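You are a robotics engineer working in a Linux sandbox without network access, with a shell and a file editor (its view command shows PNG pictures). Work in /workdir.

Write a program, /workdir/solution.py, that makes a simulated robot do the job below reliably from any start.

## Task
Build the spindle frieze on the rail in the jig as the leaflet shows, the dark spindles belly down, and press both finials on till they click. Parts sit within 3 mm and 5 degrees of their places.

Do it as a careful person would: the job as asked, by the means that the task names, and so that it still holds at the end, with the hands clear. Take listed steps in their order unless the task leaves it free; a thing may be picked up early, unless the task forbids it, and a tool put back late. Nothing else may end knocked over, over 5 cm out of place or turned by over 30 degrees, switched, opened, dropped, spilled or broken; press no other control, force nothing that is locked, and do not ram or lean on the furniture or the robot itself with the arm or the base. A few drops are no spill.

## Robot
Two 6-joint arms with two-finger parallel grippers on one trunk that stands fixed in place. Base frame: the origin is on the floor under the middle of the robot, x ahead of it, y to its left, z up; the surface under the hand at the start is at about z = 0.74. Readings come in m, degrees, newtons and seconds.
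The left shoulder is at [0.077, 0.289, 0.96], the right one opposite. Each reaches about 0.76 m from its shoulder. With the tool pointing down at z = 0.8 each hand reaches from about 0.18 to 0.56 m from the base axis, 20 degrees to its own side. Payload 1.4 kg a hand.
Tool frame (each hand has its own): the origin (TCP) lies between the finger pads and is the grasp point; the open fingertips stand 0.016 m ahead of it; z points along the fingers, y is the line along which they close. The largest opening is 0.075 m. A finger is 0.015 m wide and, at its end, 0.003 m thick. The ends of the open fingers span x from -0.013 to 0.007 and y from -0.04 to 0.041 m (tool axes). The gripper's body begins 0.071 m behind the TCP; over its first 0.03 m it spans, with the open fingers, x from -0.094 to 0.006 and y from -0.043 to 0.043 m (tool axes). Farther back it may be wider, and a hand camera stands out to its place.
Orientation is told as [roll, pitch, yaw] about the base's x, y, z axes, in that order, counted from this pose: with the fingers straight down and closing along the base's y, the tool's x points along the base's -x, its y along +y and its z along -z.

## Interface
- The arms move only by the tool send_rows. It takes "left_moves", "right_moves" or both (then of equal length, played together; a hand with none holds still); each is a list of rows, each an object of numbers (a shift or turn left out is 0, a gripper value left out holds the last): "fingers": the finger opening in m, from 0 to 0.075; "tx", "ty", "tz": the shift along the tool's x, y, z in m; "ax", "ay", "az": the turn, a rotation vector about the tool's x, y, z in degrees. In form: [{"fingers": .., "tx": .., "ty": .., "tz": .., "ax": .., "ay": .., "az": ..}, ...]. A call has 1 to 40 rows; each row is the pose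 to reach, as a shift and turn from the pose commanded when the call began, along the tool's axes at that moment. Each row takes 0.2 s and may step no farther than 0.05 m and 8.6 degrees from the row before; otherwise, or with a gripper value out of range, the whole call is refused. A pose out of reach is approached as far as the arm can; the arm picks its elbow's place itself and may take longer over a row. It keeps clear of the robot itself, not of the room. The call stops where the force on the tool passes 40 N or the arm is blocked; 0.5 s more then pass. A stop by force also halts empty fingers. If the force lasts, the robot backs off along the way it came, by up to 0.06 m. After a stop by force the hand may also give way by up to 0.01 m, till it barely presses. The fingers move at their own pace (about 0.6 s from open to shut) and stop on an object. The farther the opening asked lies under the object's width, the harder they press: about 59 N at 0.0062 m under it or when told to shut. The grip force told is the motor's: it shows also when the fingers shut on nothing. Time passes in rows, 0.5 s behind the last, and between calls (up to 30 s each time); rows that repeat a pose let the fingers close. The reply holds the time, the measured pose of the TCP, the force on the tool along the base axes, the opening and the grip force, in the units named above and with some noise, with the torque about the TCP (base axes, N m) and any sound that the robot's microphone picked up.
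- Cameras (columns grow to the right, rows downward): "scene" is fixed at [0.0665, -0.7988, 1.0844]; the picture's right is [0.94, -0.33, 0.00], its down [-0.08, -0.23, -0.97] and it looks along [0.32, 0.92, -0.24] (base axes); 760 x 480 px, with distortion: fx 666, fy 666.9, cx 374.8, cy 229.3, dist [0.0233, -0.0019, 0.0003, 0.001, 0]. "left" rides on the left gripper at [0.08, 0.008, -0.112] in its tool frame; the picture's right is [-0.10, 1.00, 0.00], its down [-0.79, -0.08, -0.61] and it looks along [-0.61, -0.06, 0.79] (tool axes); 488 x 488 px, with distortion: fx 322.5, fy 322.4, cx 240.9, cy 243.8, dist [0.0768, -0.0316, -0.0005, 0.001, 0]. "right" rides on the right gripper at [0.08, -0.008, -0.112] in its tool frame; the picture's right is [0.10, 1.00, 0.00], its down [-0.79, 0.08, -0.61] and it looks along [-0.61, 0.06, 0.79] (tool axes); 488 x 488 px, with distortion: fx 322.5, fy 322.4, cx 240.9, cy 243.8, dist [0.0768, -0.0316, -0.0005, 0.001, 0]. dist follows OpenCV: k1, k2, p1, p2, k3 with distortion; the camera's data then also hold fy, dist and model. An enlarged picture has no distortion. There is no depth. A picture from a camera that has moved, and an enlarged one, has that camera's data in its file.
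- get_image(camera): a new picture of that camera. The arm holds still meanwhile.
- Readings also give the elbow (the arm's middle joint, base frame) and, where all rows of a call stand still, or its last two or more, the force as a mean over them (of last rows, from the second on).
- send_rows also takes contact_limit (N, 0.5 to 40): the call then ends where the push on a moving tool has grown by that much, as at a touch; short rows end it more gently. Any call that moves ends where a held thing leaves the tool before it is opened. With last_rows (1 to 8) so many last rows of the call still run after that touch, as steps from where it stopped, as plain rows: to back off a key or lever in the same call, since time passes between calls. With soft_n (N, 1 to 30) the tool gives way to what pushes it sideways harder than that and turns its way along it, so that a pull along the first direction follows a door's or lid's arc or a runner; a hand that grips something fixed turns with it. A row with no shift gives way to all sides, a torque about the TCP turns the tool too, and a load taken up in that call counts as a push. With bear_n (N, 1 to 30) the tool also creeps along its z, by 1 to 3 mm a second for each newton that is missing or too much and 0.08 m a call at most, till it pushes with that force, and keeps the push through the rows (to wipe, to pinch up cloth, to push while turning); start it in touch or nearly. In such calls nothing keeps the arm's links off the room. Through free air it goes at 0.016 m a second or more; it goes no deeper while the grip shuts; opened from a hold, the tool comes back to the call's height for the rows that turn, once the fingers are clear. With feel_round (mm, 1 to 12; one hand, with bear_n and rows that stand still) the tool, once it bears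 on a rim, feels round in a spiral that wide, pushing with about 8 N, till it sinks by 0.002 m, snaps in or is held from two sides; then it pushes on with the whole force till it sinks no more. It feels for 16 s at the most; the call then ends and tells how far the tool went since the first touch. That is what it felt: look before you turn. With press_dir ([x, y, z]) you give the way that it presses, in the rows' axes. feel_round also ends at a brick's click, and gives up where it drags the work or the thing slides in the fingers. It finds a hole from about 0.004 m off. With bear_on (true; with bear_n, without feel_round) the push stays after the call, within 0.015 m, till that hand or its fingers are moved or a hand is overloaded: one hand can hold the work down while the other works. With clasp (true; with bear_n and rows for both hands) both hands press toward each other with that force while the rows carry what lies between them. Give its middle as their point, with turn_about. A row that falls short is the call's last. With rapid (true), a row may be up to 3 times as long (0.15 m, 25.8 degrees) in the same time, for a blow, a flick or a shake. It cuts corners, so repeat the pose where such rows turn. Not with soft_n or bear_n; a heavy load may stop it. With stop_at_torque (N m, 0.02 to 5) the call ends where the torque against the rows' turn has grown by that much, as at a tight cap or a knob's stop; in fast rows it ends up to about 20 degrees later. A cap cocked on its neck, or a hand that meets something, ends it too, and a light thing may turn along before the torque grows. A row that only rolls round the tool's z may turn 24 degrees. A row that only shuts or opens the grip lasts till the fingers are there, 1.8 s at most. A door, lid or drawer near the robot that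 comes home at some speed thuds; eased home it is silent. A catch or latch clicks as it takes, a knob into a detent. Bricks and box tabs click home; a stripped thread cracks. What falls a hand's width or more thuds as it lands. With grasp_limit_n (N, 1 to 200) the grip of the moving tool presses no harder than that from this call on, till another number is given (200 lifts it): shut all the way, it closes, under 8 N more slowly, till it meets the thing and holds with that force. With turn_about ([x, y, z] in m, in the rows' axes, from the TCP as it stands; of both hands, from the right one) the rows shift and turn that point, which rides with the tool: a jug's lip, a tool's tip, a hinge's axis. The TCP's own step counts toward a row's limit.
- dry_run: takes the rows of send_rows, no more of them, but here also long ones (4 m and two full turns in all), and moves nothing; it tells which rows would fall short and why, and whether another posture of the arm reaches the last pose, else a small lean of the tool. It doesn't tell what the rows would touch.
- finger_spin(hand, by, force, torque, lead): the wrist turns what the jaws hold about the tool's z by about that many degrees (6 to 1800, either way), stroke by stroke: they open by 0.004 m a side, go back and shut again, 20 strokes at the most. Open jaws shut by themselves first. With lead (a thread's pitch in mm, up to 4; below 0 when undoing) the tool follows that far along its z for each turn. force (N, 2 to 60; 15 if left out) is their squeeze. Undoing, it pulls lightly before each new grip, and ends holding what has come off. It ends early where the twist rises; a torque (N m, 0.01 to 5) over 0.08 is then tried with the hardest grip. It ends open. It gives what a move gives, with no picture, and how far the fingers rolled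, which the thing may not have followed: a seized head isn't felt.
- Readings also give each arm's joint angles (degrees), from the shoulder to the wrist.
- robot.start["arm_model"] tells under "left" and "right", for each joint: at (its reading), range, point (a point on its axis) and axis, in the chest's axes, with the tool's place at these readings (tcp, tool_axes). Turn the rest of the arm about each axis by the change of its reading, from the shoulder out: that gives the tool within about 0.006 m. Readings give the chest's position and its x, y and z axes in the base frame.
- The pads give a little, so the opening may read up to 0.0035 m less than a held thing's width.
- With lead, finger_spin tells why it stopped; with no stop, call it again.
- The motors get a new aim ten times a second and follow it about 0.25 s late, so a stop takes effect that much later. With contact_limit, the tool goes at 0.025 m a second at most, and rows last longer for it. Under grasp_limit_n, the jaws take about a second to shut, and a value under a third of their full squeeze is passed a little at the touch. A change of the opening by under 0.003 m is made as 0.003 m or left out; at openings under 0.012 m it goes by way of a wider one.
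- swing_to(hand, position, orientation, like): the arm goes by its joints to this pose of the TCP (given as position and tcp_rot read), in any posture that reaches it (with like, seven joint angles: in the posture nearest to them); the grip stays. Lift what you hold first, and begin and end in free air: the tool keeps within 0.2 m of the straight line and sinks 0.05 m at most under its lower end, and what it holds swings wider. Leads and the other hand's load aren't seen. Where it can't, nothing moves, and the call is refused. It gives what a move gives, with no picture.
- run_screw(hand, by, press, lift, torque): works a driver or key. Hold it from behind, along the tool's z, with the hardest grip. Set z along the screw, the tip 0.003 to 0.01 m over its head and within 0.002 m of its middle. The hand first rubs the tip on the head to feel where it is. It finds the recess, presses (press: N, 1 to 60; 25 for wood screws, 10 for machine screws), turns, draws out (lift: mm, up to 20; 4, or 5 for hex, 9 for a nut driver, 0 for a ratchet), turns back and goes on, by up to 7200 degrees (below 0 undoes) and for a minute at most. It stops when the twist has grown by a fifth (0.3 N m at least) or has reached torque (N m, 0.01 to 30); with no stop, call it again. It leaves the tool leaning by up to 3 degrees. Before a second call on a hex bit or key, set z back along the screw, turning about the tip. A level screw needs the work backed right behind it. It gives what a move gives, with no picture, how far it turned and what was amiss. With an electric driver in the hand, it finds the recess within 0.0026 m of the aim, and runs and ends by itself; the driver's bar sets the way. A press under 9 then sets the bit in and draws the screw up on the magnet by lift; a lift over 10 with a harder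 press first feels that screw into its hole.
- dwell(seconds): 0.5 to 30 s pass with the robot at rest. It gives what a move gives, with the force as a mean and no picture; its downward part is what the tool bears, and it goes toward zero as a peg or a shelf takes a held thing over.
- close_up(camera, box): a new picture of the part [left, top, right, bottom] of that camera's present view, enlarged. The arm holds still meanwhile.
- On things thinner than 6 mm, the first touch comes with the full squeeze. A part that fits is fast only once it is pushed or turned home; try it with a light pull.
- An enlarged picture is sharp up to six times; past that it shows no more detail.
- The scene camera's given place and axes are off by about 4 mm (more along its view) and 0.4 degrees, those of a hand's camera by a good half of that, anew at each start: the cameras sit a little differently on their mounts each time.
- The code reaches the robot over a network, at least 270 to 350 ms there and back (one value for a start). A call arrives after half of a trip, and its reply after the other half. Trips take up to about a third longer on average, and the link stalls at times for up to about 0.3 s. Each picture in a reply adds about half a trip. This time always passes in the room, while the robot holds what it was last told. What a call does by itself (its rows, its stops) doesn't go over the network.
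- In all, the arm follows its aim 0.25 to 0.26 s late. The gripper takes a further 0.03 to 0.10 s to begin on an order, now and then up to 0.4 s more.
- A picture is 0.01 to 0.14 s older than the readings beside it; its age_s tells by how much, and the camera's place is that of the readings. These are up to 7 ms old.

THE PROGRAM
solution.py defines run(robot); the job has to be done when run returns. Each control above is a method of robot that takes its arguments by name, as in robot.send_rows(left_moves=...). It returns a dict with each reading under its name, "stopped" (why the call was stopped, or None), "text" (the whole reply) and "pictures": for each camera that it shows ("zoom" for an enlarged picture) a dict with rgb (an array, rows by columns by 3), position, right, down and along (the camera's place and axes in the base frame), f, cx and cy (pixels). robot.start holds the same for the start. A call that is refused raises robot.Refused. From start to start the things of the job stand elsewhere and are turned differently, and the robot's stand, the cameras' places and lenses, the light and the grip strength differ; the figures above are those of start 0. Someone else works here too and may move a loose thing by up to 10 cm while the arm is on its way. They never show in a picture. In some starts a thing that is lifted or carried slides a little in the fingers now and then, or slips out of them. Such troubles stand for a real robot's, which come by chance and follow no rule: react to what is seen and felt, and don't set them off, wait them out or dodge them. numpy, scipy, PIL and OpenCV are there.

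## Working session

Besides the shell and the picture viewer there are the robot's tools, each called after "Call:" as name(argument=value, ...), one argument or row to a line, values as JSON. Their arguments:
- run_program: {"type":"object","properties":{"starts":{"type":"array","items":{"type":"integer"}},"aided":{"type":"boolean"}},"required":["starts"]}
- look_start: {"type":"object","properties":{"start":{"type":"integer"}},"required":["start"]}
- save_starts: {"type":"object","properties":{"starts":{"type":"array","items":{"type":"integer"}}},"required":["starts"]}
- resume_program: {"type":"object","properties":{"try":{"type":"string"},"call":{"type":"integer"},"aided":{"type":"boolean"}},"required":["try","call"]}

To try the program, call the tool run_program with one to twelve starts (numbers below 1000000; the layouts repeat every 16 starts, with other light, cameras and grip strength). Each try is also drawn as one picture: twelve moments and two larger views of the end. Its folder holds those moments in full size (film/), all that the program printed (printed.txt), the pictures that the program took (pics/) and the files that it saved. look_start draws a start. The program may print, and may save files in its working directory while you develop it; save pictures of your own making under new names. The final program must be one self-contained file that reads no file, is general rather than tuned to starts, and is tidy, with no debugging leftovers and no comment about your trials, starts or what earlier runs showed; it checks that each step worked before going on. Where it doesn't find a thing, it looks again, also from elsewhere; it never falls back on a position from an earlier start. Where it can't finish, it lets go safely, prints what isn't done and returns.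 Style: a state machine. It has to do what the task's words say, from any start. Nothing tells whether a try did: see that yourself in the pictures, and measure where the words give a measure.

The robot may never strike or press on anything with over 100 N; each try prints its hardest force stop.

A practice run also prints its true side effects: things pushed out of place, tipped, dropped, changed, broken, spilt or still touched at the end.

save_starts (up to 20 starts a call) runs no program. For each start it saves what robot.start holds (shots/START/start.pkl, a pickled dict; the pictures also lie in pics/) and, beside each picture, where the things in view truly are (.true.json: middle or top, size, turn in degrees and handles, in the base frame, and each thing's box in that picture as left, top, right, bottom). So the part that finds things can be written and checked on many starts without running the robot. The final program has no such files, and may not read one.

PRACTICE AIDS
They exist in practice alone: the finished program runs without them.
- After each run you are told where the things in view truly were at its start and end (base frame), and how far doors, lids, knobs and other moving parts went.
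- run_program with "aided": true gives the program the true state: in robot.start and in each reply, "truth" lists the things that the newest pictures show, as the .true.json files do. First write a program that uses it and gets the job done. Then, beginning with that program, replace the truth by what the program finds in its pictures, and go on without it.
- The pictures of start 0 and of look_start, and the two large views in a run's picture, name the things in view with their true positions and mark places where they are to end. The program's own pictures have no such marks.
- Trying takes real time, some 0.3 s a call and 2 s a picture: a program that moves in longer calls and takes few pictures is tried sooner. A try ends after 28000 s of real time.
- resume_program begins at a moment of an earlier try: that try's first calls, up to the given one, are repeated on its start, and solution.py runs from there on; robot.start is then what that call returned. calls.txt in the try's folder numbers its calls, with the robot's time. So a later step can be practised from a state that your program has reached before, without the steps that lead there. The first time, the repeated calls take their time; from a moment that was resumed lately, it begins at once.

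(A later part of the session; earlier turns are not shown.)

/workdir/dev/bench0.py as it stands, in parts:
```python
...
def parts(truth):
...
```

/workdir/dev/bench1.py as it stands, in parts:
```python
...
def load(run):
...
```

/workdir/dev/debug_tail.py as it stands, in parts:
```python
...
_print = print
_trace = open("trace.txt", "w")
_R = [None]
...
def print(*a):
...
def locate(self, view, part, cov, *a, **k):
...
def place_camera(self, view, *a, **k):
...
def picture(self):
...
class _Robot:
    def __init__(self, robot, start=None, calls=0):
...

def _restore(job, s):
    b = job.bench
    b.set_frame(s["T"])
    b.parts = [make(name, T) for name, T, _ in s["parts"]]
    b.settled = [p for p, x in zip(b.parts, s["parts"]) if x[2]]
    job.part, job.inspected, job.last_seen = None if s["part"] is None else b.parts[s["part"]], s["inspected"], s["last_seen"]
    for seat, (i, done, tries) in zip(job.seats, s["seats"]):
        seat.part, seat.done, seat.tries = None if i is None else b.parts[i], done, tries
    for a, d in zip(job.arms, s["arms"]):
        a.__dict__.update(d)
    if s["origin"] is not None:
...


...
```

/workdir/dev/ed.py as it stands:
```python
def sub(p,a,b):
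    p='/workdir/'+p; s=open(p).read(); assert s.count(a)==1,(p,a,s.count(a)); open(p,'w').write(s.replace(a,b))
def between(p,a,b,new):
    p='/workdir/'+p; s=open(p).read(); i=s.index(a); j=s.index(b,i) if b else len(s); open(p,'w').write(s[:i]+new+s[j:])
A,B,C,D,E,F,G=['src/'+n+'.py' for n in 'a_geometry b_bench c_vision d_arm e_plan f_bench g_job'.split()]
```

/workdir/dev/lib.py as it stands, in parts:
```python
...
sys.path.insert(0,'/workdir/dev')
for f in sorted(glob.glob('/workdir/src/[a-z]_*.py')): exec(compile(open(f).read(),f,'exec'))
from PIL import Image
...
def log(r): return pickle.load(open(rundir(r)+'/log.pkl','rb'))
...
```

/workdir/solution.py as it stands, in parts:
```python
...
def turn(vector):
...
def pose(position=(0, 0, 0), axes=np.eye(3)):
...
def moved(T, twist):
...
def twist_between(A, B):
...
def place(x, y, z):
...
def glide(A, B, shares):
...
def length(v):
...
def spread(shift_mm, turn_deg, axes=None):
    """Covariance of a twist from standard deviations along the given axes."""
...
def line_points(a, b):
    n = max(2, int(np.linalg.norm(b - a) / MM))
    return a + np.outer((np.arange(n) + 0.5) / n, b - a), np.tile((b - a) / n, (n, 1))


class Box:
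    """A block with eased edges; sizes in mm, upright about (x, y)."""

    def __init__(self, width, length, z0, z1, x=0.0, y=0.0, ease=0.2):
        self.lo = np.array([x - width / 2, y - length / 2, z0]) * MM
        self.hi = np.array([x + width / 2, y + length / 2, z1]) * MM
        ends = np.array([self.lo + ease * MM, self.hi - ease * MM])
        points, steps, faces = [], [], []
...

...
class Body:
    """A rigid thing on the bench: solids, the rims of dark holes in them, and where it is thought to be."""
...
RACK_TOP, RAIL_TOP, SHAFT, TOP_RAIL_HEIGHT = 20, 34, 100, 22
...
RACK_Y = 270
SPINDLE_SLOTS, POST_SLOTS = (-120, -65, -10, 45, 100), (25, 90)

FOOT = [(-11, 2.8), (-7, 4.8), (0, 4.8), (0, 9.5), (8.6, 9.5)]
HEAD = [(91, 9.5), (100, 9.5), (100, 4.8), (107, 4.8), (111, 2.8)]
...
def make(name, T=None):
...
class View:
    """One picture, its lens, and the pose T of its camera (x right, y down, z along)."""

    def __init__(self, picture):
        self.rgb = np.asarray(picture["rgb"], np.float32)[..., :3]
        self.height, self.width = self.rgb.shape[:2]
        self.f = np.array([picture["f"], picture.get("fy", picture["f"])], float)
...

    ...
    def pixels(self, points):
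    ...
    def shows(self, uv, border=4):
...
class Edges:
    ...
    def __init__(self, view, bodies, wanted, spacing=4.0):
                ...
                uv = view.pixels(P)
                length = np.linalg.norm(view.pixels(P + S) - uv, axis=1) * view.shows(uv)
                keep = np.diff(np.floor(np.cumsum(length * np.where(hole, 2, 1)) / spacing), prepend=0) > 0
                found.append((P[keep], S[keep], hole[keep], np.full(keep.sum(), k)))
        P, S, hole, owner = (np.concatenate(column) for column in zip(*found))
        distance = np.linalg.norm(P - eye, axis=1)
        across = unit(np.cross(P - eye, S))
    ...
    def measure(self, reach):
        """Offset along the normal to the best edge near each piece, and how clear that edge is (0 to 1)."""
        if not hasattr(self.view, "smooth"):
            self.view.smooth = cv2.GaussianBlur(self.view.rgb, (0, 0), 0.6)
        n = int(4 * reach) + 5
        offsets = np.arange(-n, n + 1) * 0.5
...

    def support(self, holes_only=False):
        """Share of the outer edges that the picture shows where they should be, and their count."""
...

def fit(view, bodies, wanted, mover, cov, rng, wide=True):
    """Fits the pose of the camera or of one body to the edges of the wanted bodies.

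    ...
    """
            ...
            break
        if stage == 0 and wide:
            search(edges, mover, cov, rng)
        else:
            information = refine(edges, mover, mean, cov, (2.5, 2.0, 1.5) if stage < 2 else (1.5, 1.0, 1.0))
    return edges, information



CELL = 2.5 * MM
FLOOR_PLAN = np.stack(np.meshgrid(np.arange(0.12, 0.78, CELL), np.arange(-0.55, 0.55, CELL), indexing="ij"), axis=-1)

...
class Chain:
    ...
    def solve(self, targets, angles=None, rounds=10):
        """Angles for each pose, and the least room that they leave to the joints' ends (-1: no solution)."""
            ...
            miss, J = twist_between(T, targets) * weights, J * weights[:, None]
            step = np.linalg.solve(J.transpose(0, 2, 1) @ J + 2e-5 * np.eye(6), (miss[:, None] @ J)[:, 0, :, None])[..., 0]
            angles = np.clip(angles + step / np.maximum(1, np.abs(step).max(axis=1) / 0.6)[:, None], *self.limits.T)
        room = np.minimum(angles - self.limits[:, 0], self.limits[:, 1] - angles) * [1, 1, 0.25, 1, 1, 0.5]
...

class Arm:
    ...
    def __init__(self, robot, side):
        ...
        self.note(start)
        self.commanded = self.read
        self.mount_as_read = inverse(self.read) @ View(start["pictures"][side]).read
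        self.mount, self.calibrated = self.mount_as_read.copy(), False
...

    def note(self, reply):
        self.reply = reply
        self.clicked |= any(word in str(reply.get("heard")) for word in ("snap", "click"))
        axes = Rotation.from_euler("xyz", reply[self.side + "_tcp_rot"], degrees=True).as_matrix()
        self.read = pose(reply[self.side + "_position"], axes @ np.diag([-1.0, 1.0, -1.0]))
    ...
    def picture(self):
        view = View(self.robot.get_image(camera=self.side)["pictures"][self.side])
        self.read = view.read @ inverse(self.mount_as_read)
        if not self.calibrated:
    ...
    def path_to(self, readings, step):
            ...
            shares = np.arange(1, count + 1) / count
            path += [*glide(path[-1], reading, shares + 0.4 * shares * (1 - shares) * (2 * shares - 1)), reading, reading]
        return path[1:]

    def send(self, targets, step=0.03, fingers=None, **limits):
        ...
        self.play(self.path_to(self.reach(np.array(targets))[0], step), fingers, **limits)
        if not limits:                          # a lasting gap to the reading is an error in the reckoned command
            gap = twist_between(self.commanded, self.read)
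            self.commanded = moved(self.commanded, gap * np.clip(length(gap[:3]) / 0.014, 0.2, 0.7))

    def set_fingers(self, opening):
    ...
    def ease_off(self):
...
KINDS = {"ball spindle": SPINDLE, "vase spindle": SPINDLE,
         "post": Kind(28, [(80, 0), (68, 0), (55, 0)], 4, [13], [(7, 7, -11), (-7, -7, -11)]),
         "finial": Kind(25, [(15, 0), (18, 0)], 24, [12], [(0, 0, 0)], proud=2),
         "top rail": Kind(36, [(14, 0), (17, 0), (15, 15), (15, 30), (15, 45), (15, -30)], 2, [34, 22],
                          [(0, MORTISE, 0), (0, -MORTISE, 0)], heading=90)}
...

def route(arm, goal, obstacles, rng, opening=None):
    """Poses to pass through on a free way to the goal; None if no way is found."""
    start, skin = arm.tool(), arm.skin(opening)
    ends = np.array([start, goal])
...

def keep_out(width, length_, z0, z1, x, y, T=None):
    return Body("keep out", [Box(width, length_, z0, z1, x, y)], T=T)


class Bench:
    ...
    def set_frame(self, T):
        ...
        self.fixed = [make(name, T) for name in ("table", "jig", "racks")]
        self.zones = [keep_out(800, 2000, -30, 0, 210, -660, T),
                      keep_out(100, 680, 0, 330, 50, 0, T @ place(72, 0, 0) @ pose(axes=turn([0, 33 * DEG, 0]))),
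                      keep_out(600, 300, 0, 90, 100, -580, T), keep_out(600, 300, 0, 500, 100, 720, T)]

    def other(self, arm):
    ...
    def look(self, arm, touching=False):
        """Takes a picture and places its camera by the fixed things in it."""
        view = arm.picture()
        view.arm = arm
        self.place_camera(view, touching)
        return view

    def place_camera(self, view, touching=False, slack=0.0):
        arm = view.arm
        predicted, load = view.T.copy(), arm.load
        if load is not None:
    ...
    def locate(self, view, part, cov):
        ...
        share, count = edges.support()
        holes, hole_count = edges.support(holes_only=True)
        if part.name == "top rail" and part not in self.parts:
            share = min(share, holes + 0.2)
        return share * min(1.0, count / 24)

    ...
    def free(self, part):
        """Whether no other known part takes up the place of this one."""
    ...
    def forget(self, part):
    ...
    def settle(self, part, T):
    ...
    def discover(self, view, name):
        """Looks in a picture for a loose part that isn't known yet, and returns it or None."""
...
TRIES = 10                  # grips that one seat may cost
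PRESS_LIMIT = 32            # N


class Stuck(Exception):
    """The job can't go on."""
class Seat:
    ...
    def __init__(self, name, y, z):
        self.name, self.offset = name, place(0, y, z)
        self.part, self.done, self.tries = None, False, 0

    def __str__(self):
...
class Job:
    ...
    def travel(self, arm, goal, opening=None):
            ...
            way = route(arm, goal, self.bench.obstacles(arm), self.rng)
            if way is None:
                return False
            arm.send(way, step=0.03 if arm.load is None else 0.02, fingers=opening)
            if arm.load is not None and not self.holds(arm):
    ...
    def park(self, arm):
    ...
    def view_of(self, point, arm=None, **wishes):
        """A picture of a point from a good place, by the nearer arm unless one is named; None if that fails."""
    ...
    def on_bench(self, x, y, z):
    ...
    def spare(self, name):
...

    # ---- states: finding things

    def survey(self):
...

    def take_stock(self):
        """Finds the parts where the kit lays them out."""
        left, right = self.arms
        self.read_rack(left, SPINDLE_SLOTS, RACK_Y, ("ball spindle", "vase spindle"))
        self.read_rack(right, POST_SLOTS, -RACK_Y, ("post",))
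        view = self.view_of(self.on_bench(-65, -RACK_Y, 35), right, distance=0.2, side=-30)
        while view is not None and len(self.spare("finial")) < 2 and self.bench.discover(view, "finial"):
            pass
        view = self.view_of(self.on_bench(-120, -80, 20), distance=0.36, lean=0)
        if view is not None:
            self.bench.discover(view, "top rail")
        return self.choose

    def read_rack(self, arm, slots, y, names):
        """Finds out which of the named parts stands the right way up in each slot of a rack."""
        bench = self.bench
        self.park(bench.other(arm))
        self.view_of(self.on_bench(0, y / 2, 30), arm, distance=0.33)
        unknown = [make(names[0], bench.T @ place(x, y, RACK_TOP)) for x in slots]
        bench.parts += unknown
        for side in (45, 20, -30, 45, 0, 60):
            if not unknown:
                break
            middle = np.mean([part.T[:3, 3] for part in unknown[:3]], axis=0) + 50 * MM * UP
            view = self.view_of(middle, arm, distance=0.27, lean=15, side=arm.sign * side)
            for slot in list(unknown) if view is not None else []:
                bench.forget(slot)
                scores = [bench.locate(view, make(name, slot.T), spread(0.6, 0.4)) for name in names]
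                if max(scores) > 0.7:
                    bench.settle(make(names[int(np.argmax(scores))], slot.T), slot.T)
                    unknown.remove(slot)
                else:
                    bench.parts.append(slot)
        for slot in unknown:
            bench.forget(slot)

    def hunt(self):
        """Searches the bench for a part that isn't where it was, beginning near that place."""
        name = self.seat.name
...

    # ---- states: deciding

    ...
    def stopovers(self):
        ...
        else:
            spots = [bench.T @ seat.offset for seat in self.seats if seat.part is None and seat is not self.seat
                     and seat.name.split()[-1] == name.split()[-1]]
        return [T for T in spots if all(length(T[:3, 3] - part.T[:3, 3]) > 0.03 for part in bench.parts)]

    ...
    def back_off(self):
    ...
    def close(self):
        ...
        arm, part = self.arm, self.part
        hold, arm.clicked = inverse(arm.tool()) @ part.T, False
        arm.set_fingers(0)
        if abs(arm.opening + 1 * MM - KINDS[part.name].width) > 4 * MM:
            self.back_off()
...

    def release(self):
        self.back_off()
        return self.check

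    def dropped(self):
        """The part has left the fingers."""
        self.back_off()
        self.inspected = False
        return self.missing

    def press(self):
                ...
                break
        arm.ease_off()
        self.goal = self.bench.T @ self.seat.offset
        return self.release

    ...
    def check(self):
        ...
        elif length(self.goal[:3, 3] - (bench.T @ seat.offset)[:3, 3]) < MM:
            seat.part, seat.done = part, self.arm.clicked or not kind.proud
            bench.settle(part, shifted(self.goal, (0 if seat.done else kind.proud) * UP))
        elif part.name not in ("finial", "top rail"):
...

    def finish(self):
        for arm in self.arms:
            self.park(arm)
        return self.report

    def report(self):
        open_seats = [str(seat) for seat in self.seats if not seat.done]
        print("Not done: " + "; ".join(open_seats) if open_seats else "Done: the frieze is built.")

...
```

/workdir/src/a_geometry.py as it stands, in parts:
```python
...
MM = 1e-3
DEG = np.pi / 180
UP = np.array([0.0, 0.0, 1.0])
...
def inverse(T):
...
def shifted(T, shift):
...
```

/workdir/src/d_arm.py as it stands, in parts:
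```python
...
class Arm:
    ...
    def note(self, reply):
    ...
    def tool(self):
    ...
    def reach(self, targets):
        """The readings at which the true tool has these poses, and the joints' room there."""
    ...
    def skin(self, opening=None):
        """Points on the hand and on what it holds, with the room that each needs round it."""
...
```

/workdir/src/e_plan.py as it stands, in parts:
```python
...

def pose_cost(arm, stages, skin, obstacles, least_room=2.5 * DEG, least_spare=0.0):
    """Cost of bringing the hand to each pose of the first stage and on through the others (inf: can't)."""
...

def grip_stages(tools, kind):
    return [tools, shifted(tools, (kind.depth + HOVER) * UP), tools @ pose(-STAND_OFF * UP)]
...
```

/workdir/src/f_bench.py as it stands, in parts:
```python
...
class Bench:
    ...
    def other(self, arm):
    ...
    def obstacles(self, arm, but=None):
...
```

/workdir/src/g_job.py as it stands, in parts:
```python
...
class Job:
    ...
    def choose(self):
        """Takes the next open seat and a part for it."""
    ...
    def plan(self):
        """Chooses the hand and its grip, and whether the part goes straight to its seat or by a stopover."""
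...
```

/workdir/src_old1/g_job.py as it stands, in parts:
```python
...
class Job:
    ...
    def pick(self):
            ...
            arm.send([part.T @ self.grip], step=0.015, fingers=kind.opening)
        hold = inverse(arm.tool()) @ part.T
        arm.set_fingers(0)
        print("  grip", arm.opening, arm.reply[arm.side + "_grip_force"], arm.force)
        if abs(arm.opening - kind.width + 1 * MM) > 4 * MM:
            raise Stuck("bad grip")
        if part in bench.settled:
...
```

```bash
cd /workdir && cat dev/lib.py | head -60; cat > dev/t41.py <<'E'
from lib import *
import time
L=pickle.load(open('/workdir/runs/016_start51/log.pkl','rb'))
src=''.join(open(f).read() for f in sorted(glob.glob('/workdir/src/[a-z]_*.py')))+open('/workdir/dev/debug_tail.py').read().replace('open("trace.txt", "w")','__import__("sys").stdout')
S={}; exec(src,S)
start=[e for e in L if e['kind']=='start'][0]['start']
s=[e for e in L if e['kind']=='state' and e['n']==159][-1]
class R: pass
r=R(); r.start=start; r.Refused=Exception
job=S['Job'](r); S['_restore'](job,s)
job.choose(); job.plan()
arm,part=job.arm,job.part; print(arm.side,part.name)
rep=[e for e in L if e['kind']=='call' and e['n']==168][0]['reply']
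arm.note(rep); job.bench.other(arm).note(rep)
loc=[e for e in L if e['kind']=='locate' and e['n']==169][0]; cam=[e for e in L if e['kind']=='camera' and e['n']==169][0]
arm.hold=inverse(cam['T']@inverse(arm.mount))@loc['T']; arm.load=part; part.T=arm.tool()@arm.hold; job.bench.settled.remove(part)
kind=S['KINDS']['post']; goals=job.goal@kind.spins; tools=goals@inverse(arm.hold)
cost=S['pose_cost'](arm,S['grip_stages'](tools,kind),arm.skin(kind.opening),job.bench.obstacles(arm),least_room=.3*DEG,least_spare=-3*MM); print(cost)
k=cost.argmin(); goal=shifted(tools[k],(kind.depth+S['HOVER'])*UP); print(arm.reach(np.array([arm.tool(),goal,tools[k]]))[1]/DEG)
for i in range(6):
    t=time.time(); w=S['route'](arm,goal,job.bench.obstacles(arm),np.random.default_rng(i)); print(None if w is None else [(x[:3,3]*1e3).round() for x in w],time.time()-t)
E
python3 dev/t41.py
```

```text
import sys,pickle,time,glob,json,os
sys.path.insert(0,'/workdir/dev')
for f in sorted(glob.glob('/workdir/src/[a-z]_*.py')): exec(compile(open(f).read(),f,'exec'))
from PIL import Image
from sheet import sheet
np.set_printoptions(precision=2,suppress=True,linewidth=220)
def rundir(r): return sorted(glob.glob(f'/workdir/runs/{r}*'))[0]
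def log(r): return pickle.load(open(rundir(r)+'/log.pkl','rb'))
def pic(r,n):
    calls=[int(l.split()[0]) for l in open(rundir(r)+'/calls.txt') if l.split() and l.split()[-1] in('get_image','close_up')]
    fs=[f for f in sorted(glob.glob(rundir(r)+'/pics/*.png'),key=lambda f:int(os.path.basename(f).split('_')[0])) if not os.path.basename(f).startswith('000')]
    f=fs[calls.index(n)-len(calls)]
    c=json.load(open(f[:-3]+'json')); c['rgb']=np.array(Image.open(f).convert('RGB')); return c
def overlay(r,n,L=None,s=1.5,crop=None,gain=1.3):
    L=L or log(r); rgb=pic(r,n)['rgb']; im=cv2.resize(np.clip(rgb*gain,0,255).astype(np.uint8),None,fx=s,fy=s,interpolation=cv2.INTER_CUBIC)
    ev=[e for e in L if e['n']==n and e['kind'] in('camera','locate')]; cams=[e for e in ev if e['kind']=='camera'][-1:]; locs=[e for e in ev if e['kind']=='locate']
    if len(locs)>3: locs=sorted(locs,key=lambda e:-e['score'])[:3]
    txt=f'{n}'
    for e in cams+locs:
        if e['kind']=='camera':
            b=np.unpackbits(e['blocked'])[:rgb.shape[0]*rgb.shape[1]].reshape(rgb.shape[:2]); m=cv2.resize(b,im.shape[1::-1],interpolation=cv2.INTER_NEAREST)>0; im[m]=np.clip(im[m].astype(int)+[0,0,35],0,255)
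            txt+=f" {e['side'][0]} {'ok' if e['placed'] else 'NOT'} {np.mean(e['edges'][2]) if len(e['edges'][2]) else 0:.2f}"
        else: txt+=f" | {e['name'][:4]} {e['score']:.2f}"
        for u,k,ok in zip(*e['edges']):
            x,y=np.round((u+.5)*s-.5).astype(int); im[max(y,0):y+2,max(x,0):x+2]=((0,255,255) if e['kind']=='camera' else (255,255,0)) if ok else (255,0,0)
    if crop: im=np.ascontiguousarray(im[int(crop[1]*s):int(crop[3]*s),int(crop[0]*s):int(crop[2]*s)])
    cv2.putText(im,txt,(4,im.shape[0]-6),0,.5,(255,255,255),1,cv2.LINE_AA)
    return im
def readpose(rep,h): return pose(rep[h+'_position'],Rotation.from_euler('xyz',rep[h+'_tcp_rot'],degrees=True).as_matrix()@np.diag([-1.,1,-1]))
LAYOUT={0:(.41,-.005),1:(.46,-.005),2:(.51,-.055),3:(.51,-.055),4:(.51,-.005),15:(.51,-.005),5:(.46,.045),6:(.51,.095),7:(.41,.045),8:(.46,.095),9:(.36,-.055),10:(.36,-.005),11:(.36,.095),12:(.41,.095),13:(.46,-.105),14:(.51,.045)}
def offline(k):
    class R: start=pickle.load(open(f'/workdir/shots/{k}/start.pkl','rb'))
    job=Job(R); job.bench.set_frame(pose((*LAYOUT[k],.74))); return job
if __name__=='__main__':
    r=sys.argv[1]; L=log(r); ns=list(map(int,sys.argv[2:]))
    if not ns:
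        for e in L:
            if e['kind']=='locate': print(e['n'],e['name'],'held' if e['held'] else '',round(e['score'],2),'at',(inverse(e['bench'])@e['T'])[:3,3]/MM,'moved',twist_between(e['before'],e['T'])/np.r_[[MM]*3,[DEG]*3],'err',e['err'])
    else:
        k=len(ns); sheet([overlay(r,n,L,s=1.5 if k<=4 else 1.0,crop=(0,0,488,400)) for n in ns],'/workdir/pics/a.png',2 if k<=4 else 3)Traceback (most recent call last):
  File "/workdir/dev/t41.py", line 11, in <module>
    job.choose(); job.plan()
    ~~~~~~~~~~^^
  File "<string>", line 1681, in state
  File "<string>", line 1657, in _snapshot
AttributeError: 'R' object has no attribute 'calls'
```

```bash
cd /workdir && sed -i 's/r.Refused=Exception/r.Refused=Exception; r.calls=0/' dev/t41.py && python3 dev/t41.py
```

```text
CHOOSE 0 
right post
[3.4 inf inf inf]
[15.6  6.3  7.5]
[array([ 528., -315., 1007.]), array([558., 137., 951.]), array([504., 105., 882.])] 4.9904632568359375
[array([ 490., -369., 1005.]), array([373.,  68., 887.]), array([504., 105., 882.])] 5.000186443328857
[array([ 499., -214., 1016.]), array([360.,  58., 969.]), array([504., 105., 882.])] 4.423293590545654
[array([ 456., -298., 1078.]), array([434., 104., 915.]), array([504., 105., 882.])] 4.862069606781006
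[array([ 477., -348.,  983.]), array([414., 114., 986.]), array([504., 105., 882.])] 4.931313514709473
[array([ 530., -202., 1013.]), array([ 474.,   91., 1036.]), array([504., 105., 882.])] 4.055478096008301
```

```bash
cd /workdir && rm -rf src_old3 && cp -r src src_old3 && cd dev && cat > e1.py <<'E'
from ed import *
# ---- tidy
sub(A,'''    def __init__(self, width, length, z0, z1, x=0.0, y=0.0, ease=0.2):
        self.lo = np.array([x - width / 2, y - length / 2, z0]) * MM
        self.hi = np.array([x + width / 2, y + length / 2, z1]) * MM
''','''    def __init__(self, size_x, size_y, z0, z1, x=0.0, y=0.0, ease=0.2):
        self.lo = np.array([x - size_x / 2, y - size_y / 2, z0]) * MM
        self.hi = np.array([x + size_x / 2, y + size_y / 2, z1]) * MM
''')
sub(A,'n = max(2, int(np.linalg.norm(b - a) / MM))','n = max(2, int(length(b - a) / MM))')
sub(C,'''    def __init__(self, picture):
        self.rgb = np.asarray(picture["rgb"], np.float32)[..., :3]
''','''    def __init__(self, picture, arm):
        self.arm, self.placed = arm, False      # whose camera took it; whether T was found in the picture
        self.rgb = np.asarray(picture["rgb"], np.float32)[..., :3]
        self.smooth = cv2.GaussianBlur(self.rgb, (0, 0), 0.6)
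''')
sub(C,'''        if not hasattr(self.view, "smooth"):
            self.view.smooth = cv2.GaussianBlur(self.view.rgb, (0, 0), 0.6)
''','')
sub(C,'''                length = np.linalg.norm(view.pixels(P + S) - uv, axis=1) * view.shows(uv)
                keep = np.diff(np.floor(np.cumsum(length * np.where(hole, 2, 1)) / spacing), prepend=0) > 0
''','''                shown = length(view.pixels(P + S) - uv) * view.shows(uv)
                keep = np.diff(np.floor(np.cumsum(shown * np.where(hole, 2, 1)) / spacing), prepend=0) > 0
''')
sub(C,'distance = np.linalg.norm(P - eye, axis=1)','distance = length(P - eye)')
sub(C,'def fit(view, bodies, wanted, mover, cov, rng, wide=True):','def fit(view, bodies, wanted, mover, cov, rng):')
sub(C,'if stage == 0 and wide:','if stage == 0:')
sub(C,'''    return edges, information



CELL''','''    return edges, information


# ---------------------------------------------------------------- finding things anywhere on the table

CELL''')
sub(D,'View(start["pictures"][side]).read','View(start["pictures"][side], self).read')
sub(D,'''            step = np.linalg.solve(J.transpose(0, 2, 1) @ J + 2e-5 * np.eye(6), (miss[:, None] @ J)[:, 0, :, None])[..., 0]
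''','''            JT = J.transpose(0, 2, 1)
            step = np.linalg.solve(JT @ J + 2e-5 * np.eye(6), JT @ miss[..., None])[..., 0]
''')
sub(D,'''            path += [*glide(path[-1], reading, shares + 0.4 * shares * (1 - shares) * (2 * shares - 1)), reading, reading]
''','''            eased = shares + 0.4 * shares * (1 - shares) * (2 * shares - 1)
            path += [*glide(path[-1], reading, eased), reading, reading]
''')
sub(D,'''    def note(self, reply):
        self.reply = reply
        self.clicked |= any(word in str(reply.get("heard")) for word in ("snap", "click"))
''','''    def listen(self, reply):
        self.clicked |= any(word in str(reply.get("heard")) for word in ("snap", "click"))
        return reply

    def note(self, reply):
        """Takes in the readings of a reply."""
        self.reply = self.listen(reply)
''')
sub(D,'''        view = View(self.robot.get_image(camera=self.side)["pictures"][self.side])
''','''        """A new view from the hand's camera, with the hand itself blocked out."""
        view = View(self.listen(self.robot.get_image(camera=self.side))["pictures"][self.side], self)
''')
sub(D,'''        self.commanded = self.read
        self.mount_as_read''','''        self.commanded, self.gap = self.read, np.zeros(3)
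        self.mount_as_read''')
sub(D,'''        if not limits:                          # a lasting gap to the reading is an error in the reckoned command
            gap = twist_between(self.commanded, self.read)
            self.commanded = moved(self.commanded, gap * np.clip(length(gap[:3]) / 0.014, 0.2, 0.7))
''','''        if not limits:                          # the next move makes up for a gap that is wide or lasts
            gap = twist_between(self.commanded, self.read)
            lasts = length(gap[:3] - self.gap) < 0.4 * length(gap[:3])
            share = 0.7 if lasts else np.clip(length(gap[:3]) / 0.014, 0.2, 0.7)
            self.commanded, self.gap = moved(self.commanded, share * gap), gap[:3]
''')
sub(E,'def route(arm, goal, obstacles, rng, opening=None):','def route(arm, goal, obstacles, rng):')
sub(E,'start, skin = arm.tool(), arm.skin(opening)','start, skin = arm.tool(), arm.skin()')
sub(F,'''def keep_out(width, length_, z0, z1, x, y, T=None):
    return Body("keep out", [Box(width, length_, z0, z1, x, y)], T=T)
''','''def keep_out(T, *box):
    return Body("keep out", [Box(*box)], T=T)
''')
sub(F,'''        self.zones = [keep_out(800, 2000, -30, 0, 210, -660, T),
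                      keep_out(100, 680, 0, 330, 50, 0, T @ place(72, 0, 0) @ pose(axes=turn([0, 33 * DEG, 0]))),
                      keep_out(600, 300, 0, 90, 100, -580, T), keep_out(600, 300, 0, 500, 100, 720, T)]
''','''        leaflet = T @ place(72, 0, 0) @ pose(axes=turn([0, 33 * DEG, 0]))
        self.zones = [keep_out(T, 800, 2000, -30, 0, 210, -660), keep_out(leaflet, 100, 680, 0, 330, 50, 0),
                      keep_out(T, 600, 300, 0, 90, 100, -580), keep_out(T, 600, 300, 0, 500, 100, 720)]
''')
sub(F,'''        view = arm.picture()
        view.arm = arm
        self.place_camera(view, touching)''','''        view = arm.picture()
        self.place_camera(view, touching)''')
sub(F,'''        view = arm.picture()
        view.arm = arm
        plan''','''        view = arm.picture()
        plan''')
sub(F,'''        holes, hole_count = edges.support(holes_only=True)
        if part.name == "top rail" and part not in self.parts:
            share = min(share, holes + 0.2)
''','''        if part.name == "top rail" and part not in self.parts:      # only its mortises tell it from other bars
            share = min(share, edges.support(holes_only=True)[0] + 0.2)
''')
sub(F,'''    def place_camera(self, view, touching=False, slack=0.0):
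''','''    def place_camera(self, view, touching=False, slack=0.0):
        """Fits a view's camera to the things whose place is exact; returns whether that worked."""
''')
# ---- job
sub(G,'''            if way is None:
                return False
''','''            if way is None:
                continue
''')
sub(G,'''PRESS_LIMIT = 32            # N
''','''PRESSES = 3                 # hard presses after which a finial that stays silent is left alone
PRESS_LIMIT = 32            # N
''')
sub(G,'''        self.part, self.done, self.tries = None, False, 0
''','''        self.part, self.done, self.silent = None, False, False
        self.tries = self.presses = 0
''')
between(G,'    def take_stock(self):','    # ---- states: deciding','''    def take_stock(self):
        """Finds the parts where the kit lays them out."""
        left, right = self.arms
        for arm, name in ((left, "ball spindle"), (right, "post")):
            self.park(self.bench.other(arm))
            self.view_of(self.on_bench(0, arm.sign * RACK_Y / 2, 30), arm, distance=0.33)
            self.read_holes(self.slots(name), name)
        view = self.view_of(self.on_bench(*LAID_OUT["finial"]), right, distance=0.2, side=-30)
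        while view is not None and len(self.spare("finial")) < 2 and self.bench.discover(view, "finial"):
            pass
        view = self.view_of(self.on_bench(*LAID_OUT["top rail"]), distance=0.36, lean=0)
        if view is not None:
            self.bench.discover(view, "top rail")
        return self.choose

    def hunt(self):
        """Searches for a part that isn't where it was: in the holes that fit it, or all over the bench."""
        name = self.seat.name
        if name in LAID_OUT:
            near = self.last_seen.get(name, self.on_bench(*LAID_OUT[name]))
            points = [self.on_bench(x, y, 20) for x in (-130, 20) for y in (-330, -200, -70, 70, 200, 330)]
            points.sort(key=lambda point: length(point - near))
            for point in [np.r_[near[:2], points[0][2]]] + points:
                view = self.view_of(point, distance=0.36 if name == "top rail" else 0.26, lean=0)
                if view is not None and self.bench.discover(view, name):
                    return self.choose
        elif self.read_holes(self.slots(name), name) or self.read_holes(self.open_holes(name), name):
            return self.choose
        raise Stuck(f"no {name} was found")

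    def missing(self):
        """Gives up the idea of where the part is."""
        self.last_seen[self.part.name] = self.part.T[:3, 3]
        self.bench.forget(self.part)
        self.seat.part = None
        return self.hunt

''')
sub(G,'''    # ---- states: finding things
''','''    def slots(self, name):
        """The places in the racks for spindles or for posts."""
        xs, y = (POST_SLOTS, -RACK_Y) if name == "post" else (SPINDLE_SLOTS, RACK_Y)
        return [self.bench.T @ place(x, y, RACK_TOP) for x in xs]

    def open_holes(self, name):
        """The places on the bottom rail that take such a part and have none yet."""
        return [self.bench.T @ seat.offset for seat in self.seats
                if seat.part is None and KINDS[seat.name] is KINDS[name]]

    def read_holes(self, places, name):
        """Finds out which part like the named one stands the right way up at each place; returns those found."""
        bench, found = self.bench, []
        names = [other for other, kind in KINDS.items() if kind is KINDS[name]]
        unknown = [slot for slot in (make(name, T) for T in places) if bench.free(slot)]
        bench.parts += unknown
        for side in (45, 20, -30, 45, 0, 60):
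            if not unknown:
                break
            middle = np.mean([slot.T[:3, 3] for slot in unknown[:3]], axis=0) + 50 * MM * UP
            view = self.view_of(middle, distance=0.27, lean=15, side=np.sign(middle[1]) * side)
            for slot in list(unknown) if view is not None else []:
                bench.forget(slot)
                scores = [bench.locate(view, make(other, slot.T), spread(0.6, 0.4)) for other in names]
                if max(scores) > 0.7:
                    found.append(make(names[int(np.argmax(scores))]))
                    bench.settle(found[-1], slot.T)
                    unknown.remove(slot)
                else:
                    bench.parts.append(slot)
        for slot in unknown:
            bench.forget(slot)
        return found

    # ---- states: finding things
''')
sub(B,'''SPINDLE_SLOTS, POST_SLOTS = (-120, -65, -10, 45, 100), (25, 90)
''','''SPINDLE_SLOTS, POST_SLOTS = (-120, -65, -10, 45, 100), (25, 90)
LAID_OUT = {"finial": (-65, -RACK_Y, 35), "top rail": (-120, -80, 20)}      # where to look first for loose parts
''')
sub(G,'''            spots = [bench.T @ seat.offset for seat in self.seats if seat.part is None and seat is not self.seat
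                     and seat.name.split()[-1] == name.split()[-1]]
''','''            spots = [T for T in self.open_holes(name) if not np.allclose(T, bench.T @ self.seat.offset)]
''')
sub(G,'''        hold, arm.clicked = inverse(arm.tool()) @ part.T, False
        arm.set_fingers(0)
''','''        hold = inverse(arm.tool()) @ part.T
        for listener in self.arms:
            listener.clicked = False
        arm.set_fingers(0)
''')
sub(G,'''        """The part has left the fingers."""
        self.back_off()
        self.inspected = False
        return self.missing
''','''        """The part has left the fingers; unless it fell into its goal, it has to be found anew."""
        self.back_off()
        near = length(self.part.T[:3, 3] - self.goal[:3, 3]) < 0.06
        self.inspected = False
        return self.check if near else self.missing
''')
sub(G,'''        arm.ease_off()
        self.goal =''','''        arm.ease_off()
        self.seat.presses += 1
        self.goal =''')
sub(G,'''            seat.part, seat.done = part, self.arm.clicked or not kind.proud
''','''            seat.silent = kind.proud > 0 and not any(arm.clicked for arm in self.arms)
            seat.part, seat.done = part, not seat.silent or seat.presses >= PRESSES
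''')
sub(G,'''        open_seats = [str(seat) for seat in self.seats if not seat.done]
''','''        open_seats = [f"{seat} (no click was heard)" if seat.silent else str(seat)
                      for seat in self.seats if seat.silent or not seat.done]
''')
sub(G,'''    def release(self):
''','''    def release(self):
        """Opens the fingers and draws them off the part."""
''')
sub(G,'''    def finish(self):
''','''    def finish(self):
        """Takes both hands clear."""
''')
sub(G,'''    def report(self):
''','''    def report(self):
        """Tells what isn't done."""
''')
E
python3 e1.py && cd .. && cat > dev/build.sh <<'E'
#!/bin/bash
cd /workdir
python3 - <<'P'
import glob
open('solution.py','w').write('\n\n\n'.join(open(f).read().strip('\n') for f in sorted(glob.glob('src/[a-z]_*.py')))+'\n')
P
if [ "$1" != final ]; then cat dev/debug_tail.py >> solution.py; fi
python3 -c "import ast;ast.parse(open('solution.py').read())" && wc -l solution.py
E
dev/build.sh; awk 'length > 120 {print FILENAME": "FNR": "length}' src/*.py; grep -n "View(" dev/*.py | head -3; python3 dev/t41.py | head -4
cat > dev/stats.py <<'E'
import sys,glob,re,numpy as np
for pre in sys.argv[1:]:
    st=[];rel=0;n=0;calls=[];ap=[];last=[]
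    for d in glob.glob('/workdir/runs/'+pre+'*'):
        T=open(d+'/trace.txt').read().split('\n');n+=1;cur=None;lo=0
        for l in T:
            w=l.split()
            if not w: continue
            if w[0].isupper():
                if cur=='ALIGN': st.append(k); last.append(m)
                if cur=='APPROACH': ap.append(k)
                cur=w[0];k=0
                if cur=='APPROACH': lo=0
                if cur=='LOWER': lo+=1; rel+=lo>1
            if w[0]=='fit': k+=1
            if w[0]=='misfit': m=float(w[1])
            if w[0]=='calls': calls.append(int(w[1]))
    print(pre,n,'runs; align steps %.2f'%np.mean(st),'last misfit %.2f'%np.mean(last),'>1.6: %.3f'%np.mean(np.array(last)>1.6),'approach steps %.2f'%np.mean(ap),'relowers',rel,'calls',np.mean(calls))
E
python3 dev/stats.py 013 016
```

```text
1757 solution.py
dev/ba.py:52:            c=json.load(open(f)); c['rgb']=np.array(Image.open(f[:-4]+'png')); v=View(c); v.key=f; v.tool=None; Vs.append(v)
dev/bench0.py:48:            h=kw['camera']; v=View(list(r['pictures'].values())[0]); v.hand=h; v.zoom=n=='close_up'
dev/bench1.py:24:            h=kw['camera']; v=View(list(r['pictures'].values())[0]); v.hand=h; v.zoom=n=='close_up'
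CHOOSE 0 
right post
[3.4 inf inf inf]
[15.6  6.3  7.5]
013 12 runs; align steps 3.28 last misfit 0.75 >1.6: 0.022 approach steps 3.13 relowers 10 calls 334.75
016 12 runs; align steps 3.78 last misfit 0.84 >1.6: 0.045 approach steps 3.00 relowers 5 calls 334.75
```

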